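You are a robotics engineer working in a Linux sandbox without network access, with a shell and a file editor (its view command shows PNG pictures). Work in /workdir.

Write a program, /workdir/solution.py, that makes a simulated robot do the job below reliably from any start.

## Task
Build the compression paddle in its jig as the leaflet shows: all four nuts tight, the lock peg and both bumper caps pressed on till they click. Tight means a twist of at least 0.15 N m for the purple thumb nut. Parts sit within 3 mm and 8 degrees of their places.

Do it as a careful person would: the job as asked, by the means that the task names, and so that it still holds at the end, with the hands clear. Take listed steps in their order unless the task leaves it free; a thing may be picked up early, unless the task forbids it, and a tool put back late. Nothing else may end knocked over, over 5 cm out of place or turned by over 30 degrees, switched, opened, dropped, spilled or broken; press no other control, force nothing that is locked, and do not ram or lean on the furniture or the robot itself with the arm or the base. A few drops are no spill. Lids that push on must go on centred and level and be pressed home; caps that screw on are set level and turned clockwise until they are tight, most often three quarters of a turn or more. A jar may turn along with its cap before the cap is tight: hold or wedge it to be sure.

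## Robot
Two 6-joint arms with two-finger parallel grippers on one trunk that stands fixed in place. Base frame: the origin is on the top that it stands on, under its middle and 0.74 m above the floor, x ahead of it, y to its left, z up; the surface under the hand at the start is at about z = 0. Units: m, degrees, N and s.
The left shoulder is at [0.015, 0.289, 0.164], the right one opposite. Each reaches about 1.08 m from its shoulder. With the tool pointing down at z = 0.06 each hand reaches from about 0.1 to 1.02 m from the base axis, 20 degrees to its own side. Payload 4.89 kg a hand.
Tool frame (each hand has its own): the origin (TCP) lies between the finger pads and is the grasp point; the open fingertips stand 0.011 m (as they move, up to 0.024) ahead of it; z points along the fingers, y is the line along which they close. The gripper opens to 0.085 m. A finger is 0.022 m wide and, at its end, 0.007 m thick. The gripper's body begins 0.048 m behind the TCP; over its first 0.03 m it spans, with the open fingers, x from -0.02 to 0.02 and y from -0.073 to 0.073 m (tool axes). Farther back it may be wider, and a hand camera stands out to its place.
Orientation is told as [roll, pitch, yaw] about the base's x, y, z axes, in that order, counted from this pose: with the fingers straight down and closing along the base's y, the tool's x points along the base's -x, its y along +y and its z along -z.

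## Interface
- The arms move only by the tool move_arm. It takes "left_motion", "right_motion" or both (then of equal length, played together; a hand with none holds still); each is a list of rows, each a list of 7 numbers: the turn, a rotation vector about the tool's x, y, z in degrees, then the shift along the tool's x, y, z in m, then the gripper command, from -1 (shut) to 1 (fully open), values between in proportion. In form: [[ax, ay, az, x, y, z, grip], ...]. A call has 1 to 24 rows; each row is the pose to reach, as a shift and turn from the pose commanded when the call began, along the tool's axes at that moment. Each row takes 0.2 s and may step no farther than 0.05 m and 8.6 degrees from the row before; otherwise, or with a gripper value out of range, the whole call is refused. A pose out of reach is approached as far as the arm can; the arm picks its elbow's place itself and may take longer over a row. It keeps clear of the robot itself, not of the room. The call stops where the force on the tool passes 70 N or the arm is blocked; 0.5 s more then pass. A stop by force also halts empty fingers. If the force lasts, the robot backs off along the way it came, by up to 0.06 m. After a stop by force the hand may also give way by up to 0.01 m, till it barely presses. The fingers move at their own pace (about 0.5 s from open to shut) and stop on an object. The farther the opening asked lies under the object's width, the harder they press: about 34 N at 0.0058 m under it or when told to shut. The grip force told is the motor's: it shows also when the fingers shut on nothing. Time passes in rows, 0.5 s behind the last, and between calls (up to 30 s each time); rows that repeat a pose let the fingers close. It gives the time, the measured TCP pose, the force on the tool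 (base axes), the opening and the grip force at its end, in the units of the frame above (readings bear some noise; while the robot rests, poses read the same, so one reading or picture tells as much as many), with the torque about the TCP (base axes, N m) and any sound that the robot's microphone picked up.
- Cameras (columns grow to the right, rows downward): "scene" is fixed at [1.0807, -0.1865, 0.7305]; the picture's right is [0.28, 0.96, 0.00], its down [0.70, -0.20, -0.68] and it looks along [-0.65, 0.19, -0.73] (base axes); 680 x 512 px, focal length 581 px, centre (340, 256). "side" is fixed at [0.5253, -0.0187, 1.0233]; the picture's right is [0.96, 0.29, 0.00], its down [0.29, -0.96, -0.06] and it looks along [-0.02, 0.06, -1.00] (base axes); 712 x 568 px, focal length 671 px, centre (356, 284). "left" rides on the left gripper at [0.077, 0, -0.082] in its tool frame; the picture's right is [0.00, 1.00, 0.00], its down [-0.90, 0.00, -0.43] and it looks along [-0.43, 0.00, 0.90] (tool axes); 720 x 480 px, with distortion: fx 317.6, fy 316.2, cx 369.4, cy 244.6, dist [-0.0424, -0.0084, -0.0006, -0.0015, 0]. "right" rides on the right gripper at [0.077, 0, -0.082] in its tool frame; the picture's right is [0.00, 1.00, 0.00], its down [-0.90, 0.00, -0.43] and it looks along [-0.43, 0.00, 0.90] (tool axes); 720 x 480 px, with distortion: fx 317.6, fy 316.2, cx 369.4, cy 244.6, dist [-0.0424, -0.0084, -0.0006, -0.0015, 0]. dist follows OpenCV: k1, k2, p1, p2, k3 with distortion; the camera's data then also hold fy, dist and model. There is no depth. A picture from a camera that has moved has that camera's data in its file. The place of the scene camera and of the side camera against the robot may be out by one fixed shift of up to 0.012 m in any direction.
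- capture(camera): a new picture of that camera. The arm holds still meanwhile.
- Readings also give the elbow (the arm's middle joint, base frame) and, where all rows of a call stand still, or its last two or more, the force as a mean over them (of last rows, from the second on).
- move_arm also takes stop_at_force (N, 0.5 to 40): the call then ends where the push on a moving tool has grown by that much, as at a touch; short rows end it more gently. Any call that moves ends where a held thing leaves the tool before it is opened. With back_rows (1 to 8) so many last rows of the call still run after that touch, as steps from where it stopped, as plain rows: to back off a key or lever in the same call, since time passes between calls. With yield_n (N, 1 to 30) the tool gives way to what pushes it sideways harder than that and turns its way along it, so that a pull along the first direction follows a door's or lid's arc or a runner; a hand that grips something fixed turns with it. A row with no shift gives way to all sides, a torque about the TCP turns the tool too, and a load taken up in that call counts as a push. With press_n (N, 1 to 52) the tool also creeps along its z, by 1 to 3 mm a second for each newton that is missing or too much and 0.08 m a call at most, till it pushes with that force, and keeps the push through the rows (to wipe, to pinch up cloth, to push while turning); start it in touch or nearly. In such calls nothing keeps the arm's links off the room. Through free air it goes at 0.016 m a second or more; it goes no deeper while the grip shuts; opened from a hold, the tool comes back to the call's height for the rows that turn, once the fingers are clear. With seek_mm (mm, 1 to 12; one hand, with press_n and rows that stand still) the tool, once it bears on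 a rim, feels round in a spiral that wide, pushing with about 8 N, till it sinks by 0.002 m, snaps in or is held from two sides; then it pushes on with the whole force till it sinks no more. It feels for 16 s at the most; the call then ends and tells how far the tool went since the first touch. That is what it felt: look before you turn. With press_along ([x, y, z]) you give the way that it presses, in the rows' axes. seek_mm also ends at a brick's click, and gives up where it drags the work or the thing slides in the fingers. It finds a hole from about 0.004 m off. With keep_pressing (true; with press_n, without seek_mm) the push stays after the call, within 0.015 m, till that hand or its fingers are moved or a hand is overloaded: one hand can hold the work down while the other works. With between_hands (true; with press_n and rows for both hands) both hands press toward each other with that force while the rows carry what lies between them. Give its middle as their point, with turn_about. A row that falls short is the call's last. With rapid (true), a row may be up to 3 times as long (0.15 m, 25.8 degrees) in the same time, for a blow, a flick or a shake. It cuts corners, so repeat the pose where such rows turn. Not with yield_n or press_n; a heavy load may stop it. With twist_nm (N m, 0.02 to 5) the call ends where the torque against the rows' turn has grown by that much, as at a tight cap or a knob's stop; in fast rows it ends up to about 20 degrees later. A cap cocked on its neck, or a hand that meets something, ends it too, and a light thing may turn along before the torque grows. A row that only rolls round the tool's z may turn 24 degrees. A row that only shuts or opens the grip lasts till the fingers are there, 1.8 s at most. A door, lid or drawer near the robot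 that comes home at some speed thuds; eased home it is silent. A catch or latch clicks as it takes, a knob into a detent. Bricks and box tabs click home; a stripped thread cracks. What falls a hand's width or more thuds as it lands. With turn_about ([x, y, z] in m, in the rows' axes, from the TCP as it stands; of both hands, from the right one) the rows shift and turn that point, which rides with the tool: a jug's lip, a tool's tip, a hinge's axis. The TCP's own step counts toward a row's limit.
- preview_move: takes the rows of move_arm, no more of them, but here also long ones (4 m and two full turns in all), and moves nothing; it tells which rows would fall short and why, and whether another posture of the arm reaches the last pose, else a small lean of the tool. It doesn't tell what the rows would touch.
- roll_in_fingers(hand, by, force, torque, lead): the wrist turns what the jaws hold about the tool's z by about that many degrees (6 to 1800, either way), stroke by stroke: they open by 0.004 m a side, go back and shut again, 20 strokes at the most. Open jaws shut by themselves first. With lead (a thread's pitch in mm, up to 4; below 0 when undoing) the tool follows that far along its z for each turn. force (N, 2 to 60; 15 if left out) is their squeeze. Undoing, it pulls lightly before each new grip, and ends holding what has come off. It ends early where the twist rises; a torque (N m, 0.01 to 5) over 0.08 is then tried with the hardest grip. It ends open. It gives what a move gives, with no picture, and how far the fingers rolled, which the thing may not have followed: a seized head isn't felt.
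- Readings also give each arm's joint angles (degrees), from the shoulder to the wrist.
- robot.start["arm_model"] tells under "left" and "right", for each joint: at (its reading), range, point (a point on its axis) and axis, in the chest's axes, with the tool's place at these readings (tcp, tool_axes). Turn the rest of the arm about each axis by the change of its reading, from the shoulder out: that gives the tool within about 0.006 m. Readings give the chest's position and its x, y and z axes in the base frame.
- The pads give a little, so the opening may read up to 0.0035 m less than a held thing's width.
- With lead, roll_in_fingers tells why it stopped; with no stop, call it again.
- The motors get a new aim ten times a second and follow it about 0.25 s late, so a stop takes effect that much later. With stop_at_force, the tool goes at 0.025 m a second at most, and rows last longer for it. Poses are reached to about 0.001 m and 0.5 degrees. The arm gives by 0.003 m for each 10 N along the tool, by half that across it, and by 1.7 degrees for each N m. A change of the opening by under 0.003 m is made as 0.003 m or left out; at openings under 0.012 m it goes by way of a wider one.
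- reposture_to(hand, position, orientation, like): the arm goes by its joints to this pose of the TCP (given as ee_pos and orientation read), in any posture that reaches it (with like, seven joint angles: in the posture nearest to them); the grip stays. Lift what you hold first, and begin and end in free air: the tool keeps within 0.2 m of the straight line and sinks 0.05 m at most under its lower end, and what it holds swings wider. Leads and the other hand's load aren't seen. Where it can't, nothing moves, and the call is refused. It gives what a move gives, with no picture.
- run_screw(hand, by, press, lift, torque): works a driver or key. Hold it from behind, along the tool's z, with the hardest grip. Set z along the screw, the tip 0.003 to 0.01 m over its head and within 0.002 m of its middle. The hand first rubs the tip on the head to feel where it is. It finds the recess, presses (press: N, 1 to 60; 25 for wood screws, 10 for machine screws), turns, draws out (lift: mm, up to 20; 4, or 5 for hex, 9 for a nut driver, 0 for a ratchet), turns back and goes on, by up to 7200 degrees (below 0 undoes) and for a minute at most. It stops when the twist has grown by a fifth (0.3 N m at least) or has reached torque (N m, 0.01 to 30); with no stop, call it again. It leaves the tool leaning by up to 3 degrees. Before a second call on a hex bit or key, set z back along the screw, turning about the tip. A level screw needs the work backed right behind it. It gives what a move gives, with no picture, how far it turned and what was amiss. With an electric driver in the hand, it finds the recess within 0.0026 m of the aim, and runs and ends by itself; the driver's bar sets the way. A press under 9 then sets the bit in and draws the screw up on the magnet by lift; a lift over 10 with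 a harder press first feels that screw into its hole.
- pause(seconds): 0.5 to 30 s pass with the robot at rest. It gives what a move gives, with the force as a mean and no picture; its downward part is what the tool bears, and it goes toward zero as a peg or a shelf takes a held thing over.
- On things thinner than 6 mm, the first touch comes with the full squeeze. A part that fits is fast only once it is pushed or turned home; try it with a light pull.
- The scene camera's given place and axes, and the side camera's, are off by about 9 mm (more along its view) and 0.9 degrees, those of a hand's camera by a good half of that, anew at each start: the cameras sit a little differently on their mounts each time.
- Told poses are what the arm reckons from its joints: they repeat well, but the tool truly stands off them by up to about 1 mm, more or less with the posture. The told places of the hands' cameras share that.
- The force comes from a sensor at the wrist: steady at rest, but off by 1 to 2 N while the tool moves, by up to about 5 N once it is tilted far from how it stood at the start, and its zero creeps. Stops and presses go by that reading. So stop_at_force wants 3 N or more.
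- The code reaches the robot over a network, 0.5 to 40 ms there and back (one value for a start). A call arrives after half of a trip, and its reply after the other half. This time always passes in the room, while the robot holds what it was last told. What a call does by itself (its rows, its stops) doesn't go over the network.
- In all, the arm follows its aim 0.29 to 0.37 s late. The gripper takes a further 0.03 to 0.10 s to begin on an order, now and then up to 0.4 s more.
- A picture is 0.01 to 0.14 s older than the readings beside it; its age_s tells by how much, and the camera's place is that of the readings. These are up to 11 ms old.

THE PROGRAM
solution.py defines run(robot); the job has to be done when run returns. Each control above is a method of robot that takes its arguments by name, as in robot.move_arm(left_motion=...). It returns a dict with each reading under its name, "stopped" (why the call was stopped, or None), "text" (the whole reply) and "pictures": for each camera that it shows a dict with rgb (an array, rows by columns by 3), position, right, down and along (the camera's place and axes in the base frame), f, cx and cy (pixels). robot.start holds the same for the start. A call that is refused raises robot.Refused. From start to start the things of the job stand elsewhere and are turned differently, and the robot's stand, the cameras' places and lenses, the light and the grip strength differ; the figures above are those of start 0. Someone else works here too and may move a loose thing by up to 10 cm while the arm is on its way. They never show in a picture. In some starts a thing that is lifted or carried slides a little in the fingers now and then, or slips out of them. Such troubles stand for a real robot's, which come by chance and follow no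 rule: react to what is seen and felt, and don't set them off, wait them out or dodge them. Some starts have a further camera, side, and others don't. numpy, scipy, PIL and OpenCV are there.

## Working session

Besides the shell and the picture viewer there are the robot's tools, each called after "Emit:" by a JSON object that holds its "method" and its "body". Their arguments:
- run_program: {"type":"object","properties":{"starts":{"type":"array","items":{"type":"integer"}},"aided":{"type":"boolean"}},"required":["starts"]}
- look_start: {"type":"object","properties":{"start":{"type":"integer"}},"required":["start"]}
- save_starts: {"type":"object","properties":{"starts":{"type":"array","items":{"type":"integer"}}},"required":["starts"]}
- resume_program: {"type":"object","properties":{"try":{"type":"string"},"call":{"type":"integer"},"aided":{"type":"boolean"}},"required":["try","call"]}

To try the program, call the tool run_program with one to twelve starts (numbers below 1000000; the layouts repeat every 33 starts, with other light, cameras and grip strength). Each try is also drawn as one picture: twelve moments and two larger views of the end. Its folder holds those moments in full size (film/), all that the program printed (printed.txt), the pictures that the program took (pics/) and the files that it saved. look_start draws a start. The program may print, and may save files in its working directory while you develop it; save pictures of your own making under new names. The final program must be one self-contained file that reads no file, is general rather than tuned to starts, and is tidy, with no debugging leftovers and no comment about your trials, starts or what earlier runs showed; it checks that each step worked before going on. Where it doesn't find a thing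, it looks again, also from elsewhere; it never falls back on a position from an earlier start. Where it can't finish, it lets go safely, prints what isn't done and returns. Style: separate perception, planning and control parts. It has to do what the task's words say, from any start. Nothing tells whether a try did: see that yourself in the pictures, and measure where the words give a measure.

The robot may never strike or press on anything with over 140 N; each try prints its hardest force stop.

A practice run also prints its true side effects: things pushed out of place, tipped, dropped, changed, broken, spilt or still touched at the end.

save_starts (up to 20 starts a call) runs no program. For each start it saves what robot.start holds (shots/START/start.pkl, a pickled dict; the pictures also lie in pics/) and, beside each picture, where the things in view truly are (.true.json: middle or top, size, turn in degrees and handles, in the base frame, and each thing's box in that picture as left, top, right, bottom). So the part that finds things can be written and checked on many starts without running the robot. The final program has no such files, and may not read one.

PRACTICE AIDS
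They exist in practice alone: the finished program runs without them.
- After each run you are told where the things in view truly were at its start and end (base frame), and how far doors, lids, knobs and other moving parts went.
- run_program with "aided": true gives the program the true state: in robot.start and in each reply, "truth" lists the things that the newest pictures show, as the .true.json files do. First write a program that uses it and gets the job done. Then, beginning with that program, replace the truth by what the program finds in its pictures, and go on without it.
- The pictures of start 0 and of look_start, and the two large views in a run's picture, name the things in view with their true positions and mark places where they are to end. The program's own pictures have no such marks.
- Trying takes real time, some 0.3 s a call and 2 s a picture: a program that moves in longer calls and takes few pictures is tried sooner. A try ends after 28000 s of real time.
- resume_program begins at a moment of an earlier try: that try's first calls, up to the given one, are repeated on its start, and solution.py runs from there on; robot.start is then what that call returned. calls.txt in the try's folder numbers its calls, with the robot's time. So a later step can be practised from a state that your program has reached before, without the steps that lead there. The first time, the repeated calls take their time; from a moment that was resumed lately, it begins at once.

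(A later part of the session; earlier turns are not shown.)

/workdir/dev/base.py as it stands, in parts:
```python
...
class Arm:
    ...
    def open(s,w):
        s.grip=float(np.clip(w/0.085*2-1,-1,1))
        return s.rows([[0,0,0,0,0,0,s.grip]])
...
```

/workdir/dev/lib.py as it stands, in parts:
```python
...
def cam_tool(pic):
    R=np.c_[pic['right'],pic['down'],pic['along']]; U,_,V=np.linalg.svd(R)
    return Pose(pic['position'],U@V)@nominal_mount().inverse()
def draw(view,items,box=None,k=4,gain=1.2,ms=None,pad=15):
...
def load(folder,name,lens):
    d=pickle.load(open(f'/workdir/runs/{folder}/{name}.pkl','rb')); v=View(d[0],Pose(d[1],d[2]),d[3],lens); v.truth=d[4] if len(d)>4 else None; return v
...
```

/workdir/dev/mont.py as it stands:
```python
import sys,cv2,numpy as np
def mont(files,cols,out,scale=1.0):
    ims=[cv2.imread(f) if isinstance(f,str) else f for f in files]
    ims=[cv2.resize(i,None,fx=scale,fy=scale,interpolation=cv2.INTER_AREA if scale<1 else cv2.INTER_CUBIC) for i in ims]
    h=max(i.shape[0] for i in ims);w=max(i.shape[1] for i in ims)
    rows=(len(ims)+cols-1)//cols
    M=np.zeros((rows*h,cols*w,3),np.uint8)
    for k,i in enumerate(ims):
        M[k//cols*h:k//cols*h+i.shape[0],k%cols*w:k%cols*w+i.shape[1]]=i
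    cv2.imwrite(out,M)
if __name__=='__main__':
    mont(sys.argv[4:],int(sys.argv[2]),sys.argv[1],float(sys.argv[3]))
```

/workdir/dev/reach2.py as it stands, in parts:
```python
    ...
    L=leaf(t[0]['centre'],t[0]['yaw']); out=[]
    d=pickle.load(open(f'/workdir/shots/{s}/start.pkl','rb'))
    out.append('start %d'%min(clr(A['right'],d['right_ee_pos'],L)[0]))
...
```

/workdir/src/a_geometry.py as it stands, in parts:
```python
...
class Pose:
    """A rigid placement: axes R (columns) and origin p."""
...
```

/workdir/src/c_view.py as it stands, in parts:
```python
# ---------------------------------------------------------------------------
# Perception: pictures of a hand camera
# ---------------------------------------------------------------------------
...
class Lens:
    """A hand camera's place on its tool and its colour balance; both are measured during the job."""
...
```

View /workdir/dev/m.png

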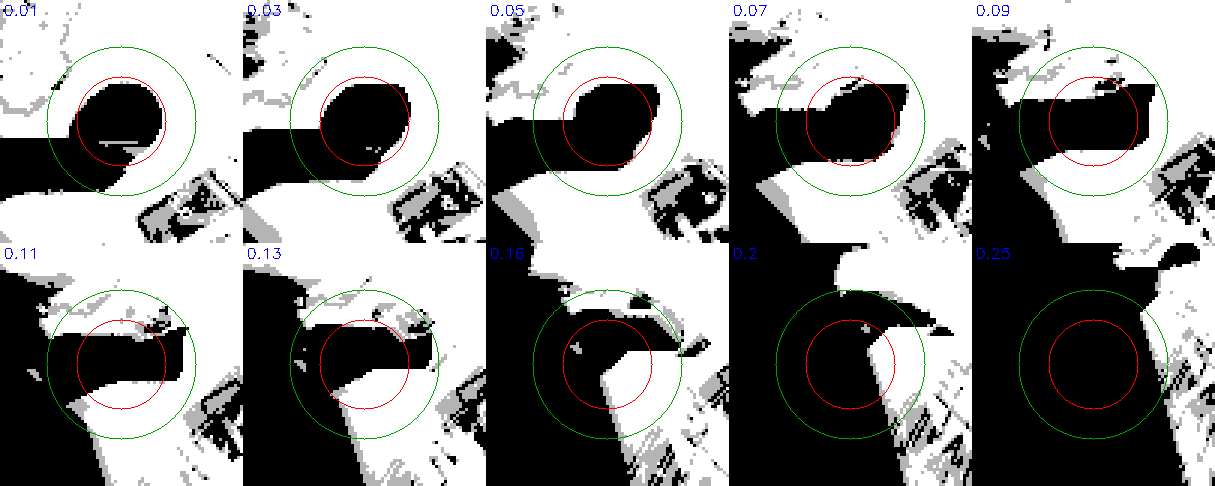

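```bash
cd /workdir/dev; cat > t_trunk2.py <<'E'
from lib import *
import json,glob
ims=[]
for s in (3,9,14,22,27,30):
    for cam in ('scene','side'):
        f=f'/workdir/shots/{s}/pics/000_{cam}.png'
        try: d=json.load(open(f.replace('.png','.json')))
        except: continue
        st=pickle.load(open(f'/workdir/shots/{s}/start.pkl','rb'))['pictures'][cam]
        q=np.array([0,0,.1])-st['position']; u=st['cx']+st['f']*(q@st['right'])/(q@st['along']); v=st['cy']+st['f']*(q@st['down'])/(q@st['along'])
        im=cv2.copyMakeBorder(st['rgb'][...,::-1],200,200,200,200,0)
        u,v=int(u)+200,int(v)+200
        if v<200 or u<200: continue
        im=cv2.resize(np.clip((im[v-100:v+80,u-80:u+80]/255.)**0.6*255,0,255).astype(np.uint8),None,fx=1.6,fy=1.6,interpolation=cv2.INTER_CUBIC); cv2.putText(im,f'{s} {cam} {np.round(st["position"],1)}',(3,15),0,.45,(0,0,255)); ims.append(im)
mont(ims[:10],5,'m.png',1.0)
E
python3 t_trunk2.py
```

```text
(no output)
```

View /workdir/dev/m.png

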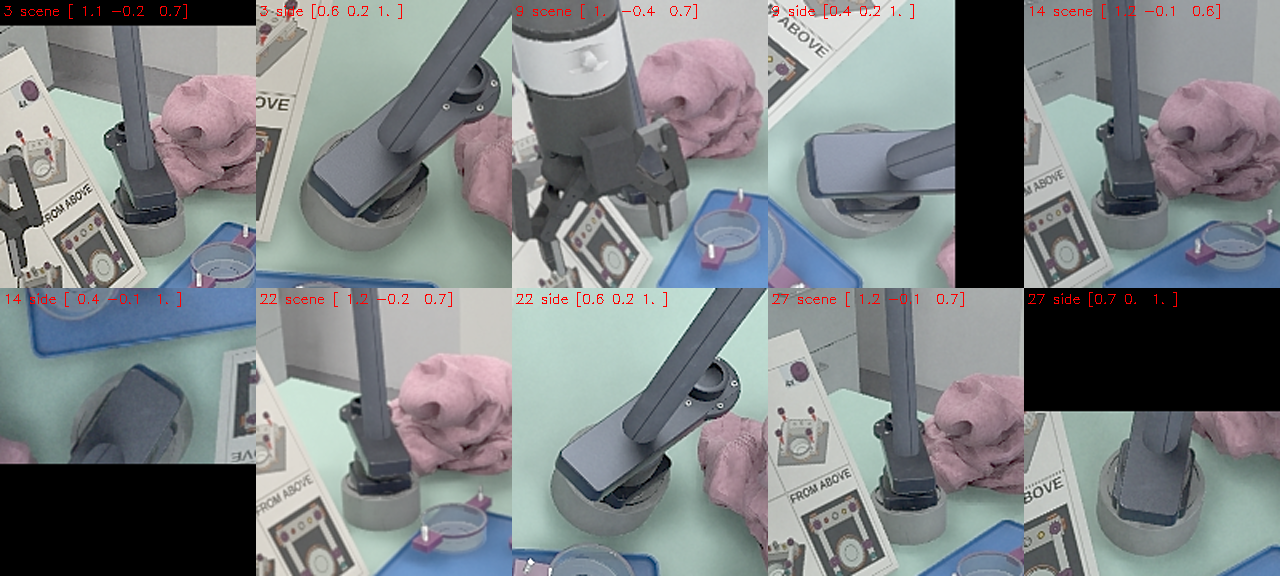

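```bash
cd /workdir; cat dev/e5.py | head -60; cut -c1-260 runs/008_start0/printed.txt | tail -25; ls runs/009_start0 runs/010_start0 | tr '\n' ' '
```

```text
def tru(h,name,near):
    t=min([t for t in h.shot['truth'] if name in t['name']],key=lambda t:flat_distance(t['centre'],near)); return {k:t[k] for k in t if k not in('name','size')}
def run(robot):
    L=Hand(robot,'left'); R=Hand(robot,'right'); calib0(L,R); T=(.374,.033)
    for k in range(4):
        L.read(robot.roll_in_fingers(hand='left',by=720,force=15,torque=0.25,lead=1.0)); rep(L,'roll')
        print(L.joints,[ (k,v) for k,v in L.reply.items() if not k.startswith(('left_','right_','text','chest','truth'))])
        snap(L,f'rolled{k}'); print(tru(L,'nut',T))
        if L.reply['fingers rolled']<700: break
    L.grip=L.opening
    L.line(fingers_down((*T,0.13),-34.3)); L.line(fingers_down((0.387,-0.049,0.11),-34.3)); L.play([Pose()]*3)
    aim=L.pose; rng=np.random.default_rng(0); J=Pose.level((.3866,-.0486,0),55.7); off=np.zeros(3); out=[]
    for k in range(14):
        new=rng.uniform(-8,8,3)*MM; q=Pose(new-off); off=new; L.play([q]*(1+k%3)); aim=aim@q
        v=L.look(); pic=L.shot['pictures']['left']
        C=np.c_[pic['right'],pic['down'],pic['along']]; U,_,V=np.linalg.svd(C); ct=Pose(pic['position'],U@V)@nominal_mount().inverse()
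        r=[]
        for tool in (aim,L.pose,ct):
            v.tool=tool; f=fit_pose([v],JIG,J,freedom=np.array([.02,.02,.02,1e-6,1e-6,.3])); r.append((f.pose.p-J.p)*1000)
        print(k%3,*r); out.append(np.r_[tuple(r)])
    print('std',np.std(out,0))
roll: t=289.4 p=[373.7  33.4  78.1] F=[-0.6 -0.5 -0.8] M=[ 0.07 -0.07  0.  ] w=36.0 g=0.1  fingers rolled: 720.0 strokes: 6
[ 35.1  11.6   0.  120.1 132.   89.5   1. ] [('stopped', None), ('clock', 289.4), ('fingers rolled', 720.0), ('strokes', 6), ('pictures', {})]
{'centre': [0.374, 0.033, 0.059], 'yaw': 146.0, 'tilt': 0, 'foot_top_z': [0.052, 0.066]}
roll: t=339.9 p=[372.3  33.9  76.2] F=[-1.1 -0.4 -0.2] M=[ 0.07 -0.14  0.  ] w=36.0 g=0.1  fingers rolled: 720.0 strokes: 6
[ 34.9  11.5   0.  120.7 132.6  89.    1.3] [('stopped', None), ('clock', 339.9), ('fingers rolled', 720.0), ('strokes', 6), ('pictures', {})]
{'centre': [0.373, 0.033, 0.057], 'yaw': 148.0, 'tilt': 0, 'foot_top_z': [0.05, 0.064]}
roll: t=353.8 p=[373.7  33.1  76.2] F=[-0.6 -0.4  0.1] M=[ 0.08 -0.07  0.  ] w=36.4 g=0.0  fingers rolled: 45.0 strokes: 2 stopped: the twist at the wrist rose to the torque asked for
[ 34.9  11.8   0.  120.  131.8  89.1   5.3] [('stopped', 'the twist at the wrist rose to the torque asked for'), ('clock', 353.8), ('fingers rolled', 45.0), ('strokes', 2), ('pictures', {})]
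{'centre': [0.374, 0.033, 0.057], 'yaw': 127.0, 'tilt': 0, 'foot_top_z': [0.05, 0.064]}
0 [ 0.02  0.4  -0.07] [-0.05  0.03 -0.29] [ 0.33  0.32 -1.57]
1 [ 0.17  0.24 -0.16] [ 0.18 -0.15 -0.48] [ 0.53  0.39 -1.93]
2 [ 0.58  0.35 -0.55] [ 0.11  0.05 -0.37] [ 0.24  0.36 -1.85]
0 [-0.03  0.21 -0.  ] [-0.11  0.02 -0.04] [ 0.41  0.18 -1.56]
1 [ 0.5   0.04 -0.61] [-0.2   0.09 -0.18] [ 0.5   0.42 -1.6 ]
2 [ 0.7   0.25 -0.7 ] [-0.06 -0.03 -0.09] [ 0.27  0.23 -1.79]
0 [-0.21 -0.14 -0.43] [-0.12 -0.1  -0.38] [ 0.28  0.29 -1.73]
1 [ 0.55 -0.52 -0.32] [-0.01 -0.11 -0.19] [ 0.49  0.21 -1.93]
2 [ 0.41  0.03 -0.34] [ 0.03  0.01 -0.37] [ 0.28  0.44 -1.76]
0 [ 0.01 -0.05  0.07] [-0.06  0.05 -0.09] [ 0.33  0.42 -1.91]
1 [ 0.57  0.19 -0.53] [ 0.09  0.08 -0.44] [ 0.29  0.67 -1.98]
2 [ 0.17 -0.38 -0.46] [-0.01  0.2  -0.28] [ 0.29  0.27 -1.69]
0 [ 0.15 -0.12 -0.6 ] [-0.12 -0.06 -0.26] [ 0.41  0.46 -1.84]
1 [ 0.29 -0.26 -0.35] [ 0.08  0.08 -0.32] [ 0.21  0.41 -1.81]
std [0.27 0.27 0.23 0.1  0.09 0.13 0.1  0.12 0.13]
runs/009_start0: calls.txt cap_done.pkl cap_done.png cap_held.pkl cap_held.png cap_hover.pkl cap_hover.png cap_over.pkl cap_over.png cap_press10.pkl cap_press10.png cap_press20.pkl cap_press20.png cap_press30.pkl cap_press30.png cap_press40.pkl cap_press40.png film film.png peg_done.pkl peg_done.png peg_held.pkl peg_held.png peg_held_tilt.pkl peg_held_tilt.png peg_lying.pkl peg_lying.png peg_over.pkl peg_over.png peg_press10.pkl peg_press10.png peg_press20.pkl peg_press20.png peg_press30.pkl peg_press30.png peg_press40.pkl peg_press40.png peg_stand_hover.pkl peg_stand_hover.png peg_stood.pkl peg_stood.png peg_tilt.pkl peg_tilt.png peg_up.pkl peg_up.png pics pin_done.pkl pin_done.png pin_held.pkl pin_held.png pin_hover.pkl pin_hover.png pin_over.pkl pin_over.png printed.txt solution.py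  runs/010_start0: a.pkl a.png b.pkl b.png c.pkl c.png calls.txt d.pkl d.png film film.png p10.pkl p10.png p15.pkl p15.png p20.pkl p20.png p25.pkl p25.png pics printed.txt solution.py 
```

```bash
cd /workdir/dev; cat > t_peg.py <<'E'
from lib import *
D=pickle.load(open('dims.pkl','rb')); L=Lens(); _,mp,mR,g,_,_=D['L',False]; L.mount=Pose(mp,mR); L.gain=g
ims=[]
for f,n in (('009_start0','peg_lying'),('009_start0','peg_held_tilt'),('009_start0','peg_stood'),('009_start0','peg_up'),('009_start0','peg_held'),('009_start0','peg_over'),('010_start0','b'),('010_start0','d')):
    v=load(f,n,L); print(n,v.tool.p*1000,v.opening)
    im=np.clip(v.raw[...,::-1]*1.2,0,255).astype(np.uint8)[170:400,255:485]; ims.append(cv2.resize(im,None,fx=1.5,fy=1.5,interpolation=cv2.INTER_CUBIC))
mont(ims,4,'m.png')
E
python3 t_peg.py
```

```text
peg_lying [211.1 219.1  70.2] 0.0364
peg_held_tilt [219.5 218.  131.7] 0.018
peg_stood [217.  120.9  88.9] 0.0337
peg_up [217.1 120.9  34.1] 0.018
peg_held [199.9 130.5 120.1] 0.0177
peg_over [339.4 -17.   91.9] 0.0177
b [339.7 -17.3  72.4] 0.0304
d [339.  -16.7 122.8] 0.05
```

View /workdir/dev/m.png

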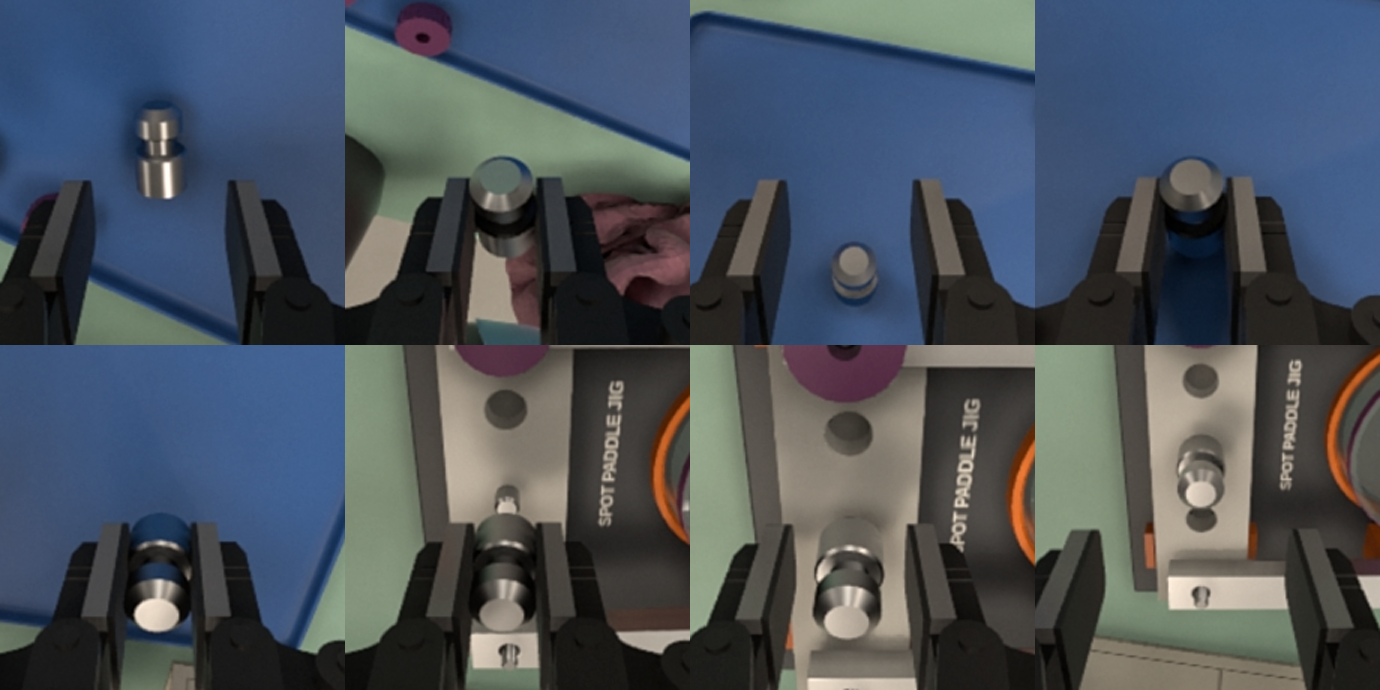

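```bash
cd /workdir; cat dev/e7.py; cut -c1-200 runs/010_start0/printed.txt; grep -i cap runs/009_start0/printed.txt | cut -c1-220; ls runs/011_start1/pics | head -8; df -h /workdir | tail -1
```

```text
def run(robot):
    L=Hand(robot,'left'); R=Hand(robot,'right'); calib0(L,R)
    T=np.array([.33974,-.01684,.038]); yaw=L.pose.yaw+180; zc=L.pose.p[2]-0.0445
    rep(L,'start')
    L.play([Pose()]*8,press_n=12); rep(L,'press 12'); snap(L,'a'); print('gap',(L.pose.p[2]-zc-T[2])*1000,tru(L,'peg',T))
    L.set_grip(0.03); rep(L,'open'); snap(L,'b'); print(tru(L,'peg',T))
    L.line(fingers_down((*T[:2],0.115),yaw)); snap(L,'c'); print(tru(L,'peg',T))
    L.set_grip(0); rep(L,'shut')
    L.line(fingers_down((*T[:2],0.102),yaw)); 
    L.line(fingers_down((*T[:2],0.088),yaw),pace=0.002,stop_at_force=4); rep(L,'touch')
    for f in (10,15,20,25,30,35,40,45,50):
        L.play([Pose()]*5,press_n=f); rep(L,f'press {f}'); snap(L,f'p{f}'); print(tru(L,'peg',T))
        if 'heard' in L.reply['text']: break
    L.line(fingers_down((*T[:2],0.13),yaw)); L.set_grip(0.05); snap(L,'d'); print(tru(L,'peg',T))
start: t=417.7 p=[339.8 -17.3  73.2] F=[-0.3 -0.6  0.1] M=[ 0.01 -0.11  0.01] w=17.7 g=33.0  stopped in row 5 (left hand): TOUCH
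press 12: t=419.9 p=[339.7 -17.4  72.4] F=[-2.8  2.3 12.5] M=[0.08 0.   0.01] w=17.7 g=33.7  
gap 5.700000000000004 {'centre': [0.34, -0.017, 0.059], 'yaw': -17.0, 'tilt': 1, 'foot_top_z': [0.044, 0.074]}
open: t=421.4 p=[339.7 -17.3  72.4] F=[-0.4  0.1  0.2] M=[-0.01 -0.05  0.01] w=30.4 g=0.0  
{'centre': [0.34, -0.017, 0.061], 'yaw': -17.0, 'tilt': 1, 'foot_top_z': [0.046, 0.076]}
{'centre': [0.34, -0.017, 0.061], 'yaw': -17.0, 'tilt': 1, 'foot_top_z': [0.046, 0.076]}
shut: t=423.6 p=[339.1 -16.3 110.5] F=[-1.  -0.2 -0.6] M=[ 0.04 -0.13  0.  ] w=0.0 g=24.1  
touch: t=425.9 p=[339.9 -16.6  98.1] F=[-0.7 -0.2  0.5] M=[ 0.02 -0.08  0.01] w=0.0 g=24.5  stopped in row 4 (left hand): TOUCH
press 10: t=427.5 p=[339.8 -17.   97.7] F=[-1.   0.8  9.7] M=[ 0.06 -0.09  0.  ] w=0.0 g=24.7  
{'centre': [0.34, -0.017, 0.059], 'yaw': -17.0, 'tilt': 1, 'foot_top_z': [0.044, 0.074]}
press 15: t=429.1 p=[340.1 -17.4  97.6] F=[-1.   1.1 14. ] M=[ 0.07 -0.09  0.01] w=0.0 g=24.0  
{'centre': [0.34, -0.017, 0.059], 'yaw': -17.0, 'tilt': 1, 'foot_top_z': [0.044, 0.074]}
press 20: t=430.7 p=[339.9 -17.1  95.8] F=[-1.7  1.3 18.5] M=[0.06 0.06 0.  ] w=0.0 g=23.9  
{'centre': [0.34, -0.017, 0.057], 'yaw': -17.0, 'tilt': 1, 'foot_top_z': [0.042, 0.073]}
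press 25: t=432.4 p=[340.3 -17.1  92.1] F=[-3.   2.8 17. ] M=[ 0.17 -0.05 -0.01] w=0.0 g=24.4  heard: snap
{'centre': [0.34, -0.017, 0.053], 'yaw': -17.0, 'tilt': 2, 'foot_top_z': [0.038, 0.069]}
{'centre': [0.34, -0.017, 0.053], 'yaw': -17.0, 'tilt': 1, 'foot_top_z': [0.038, 0.068]}
cap_hover fit [ 740.67 -227.77   -0.  ] -81.0 truth [ 741. -227.    0.] -81 share 0.81 81
cap grip: t=461.3 p=[ 741.  -228.    26.7] F=[-0.2 -0.2  0.9] M=[ 0.04 -0.02  0.04] w=14.8 g=33.6  
cap_over fit [427.04  -2.8   38.  ] 55.8 truth [428.  -3.  38.] 56 share 0.95 188
cap set: t=469.1 p=[484.  -41.   82.2] F=[-0.8  0.9 -0.4] M=[-0.04 -0.03  0.02] w=16.8 g=33.8  stopped in row 5 (right hand): TOUCH
000_left.json
000_left.png
000_right.json
000_right.png
000_scene.json
000_scene.png
000_side.json
000_side.png
/dev/vda        252G  2.0G   80G   3% /
```

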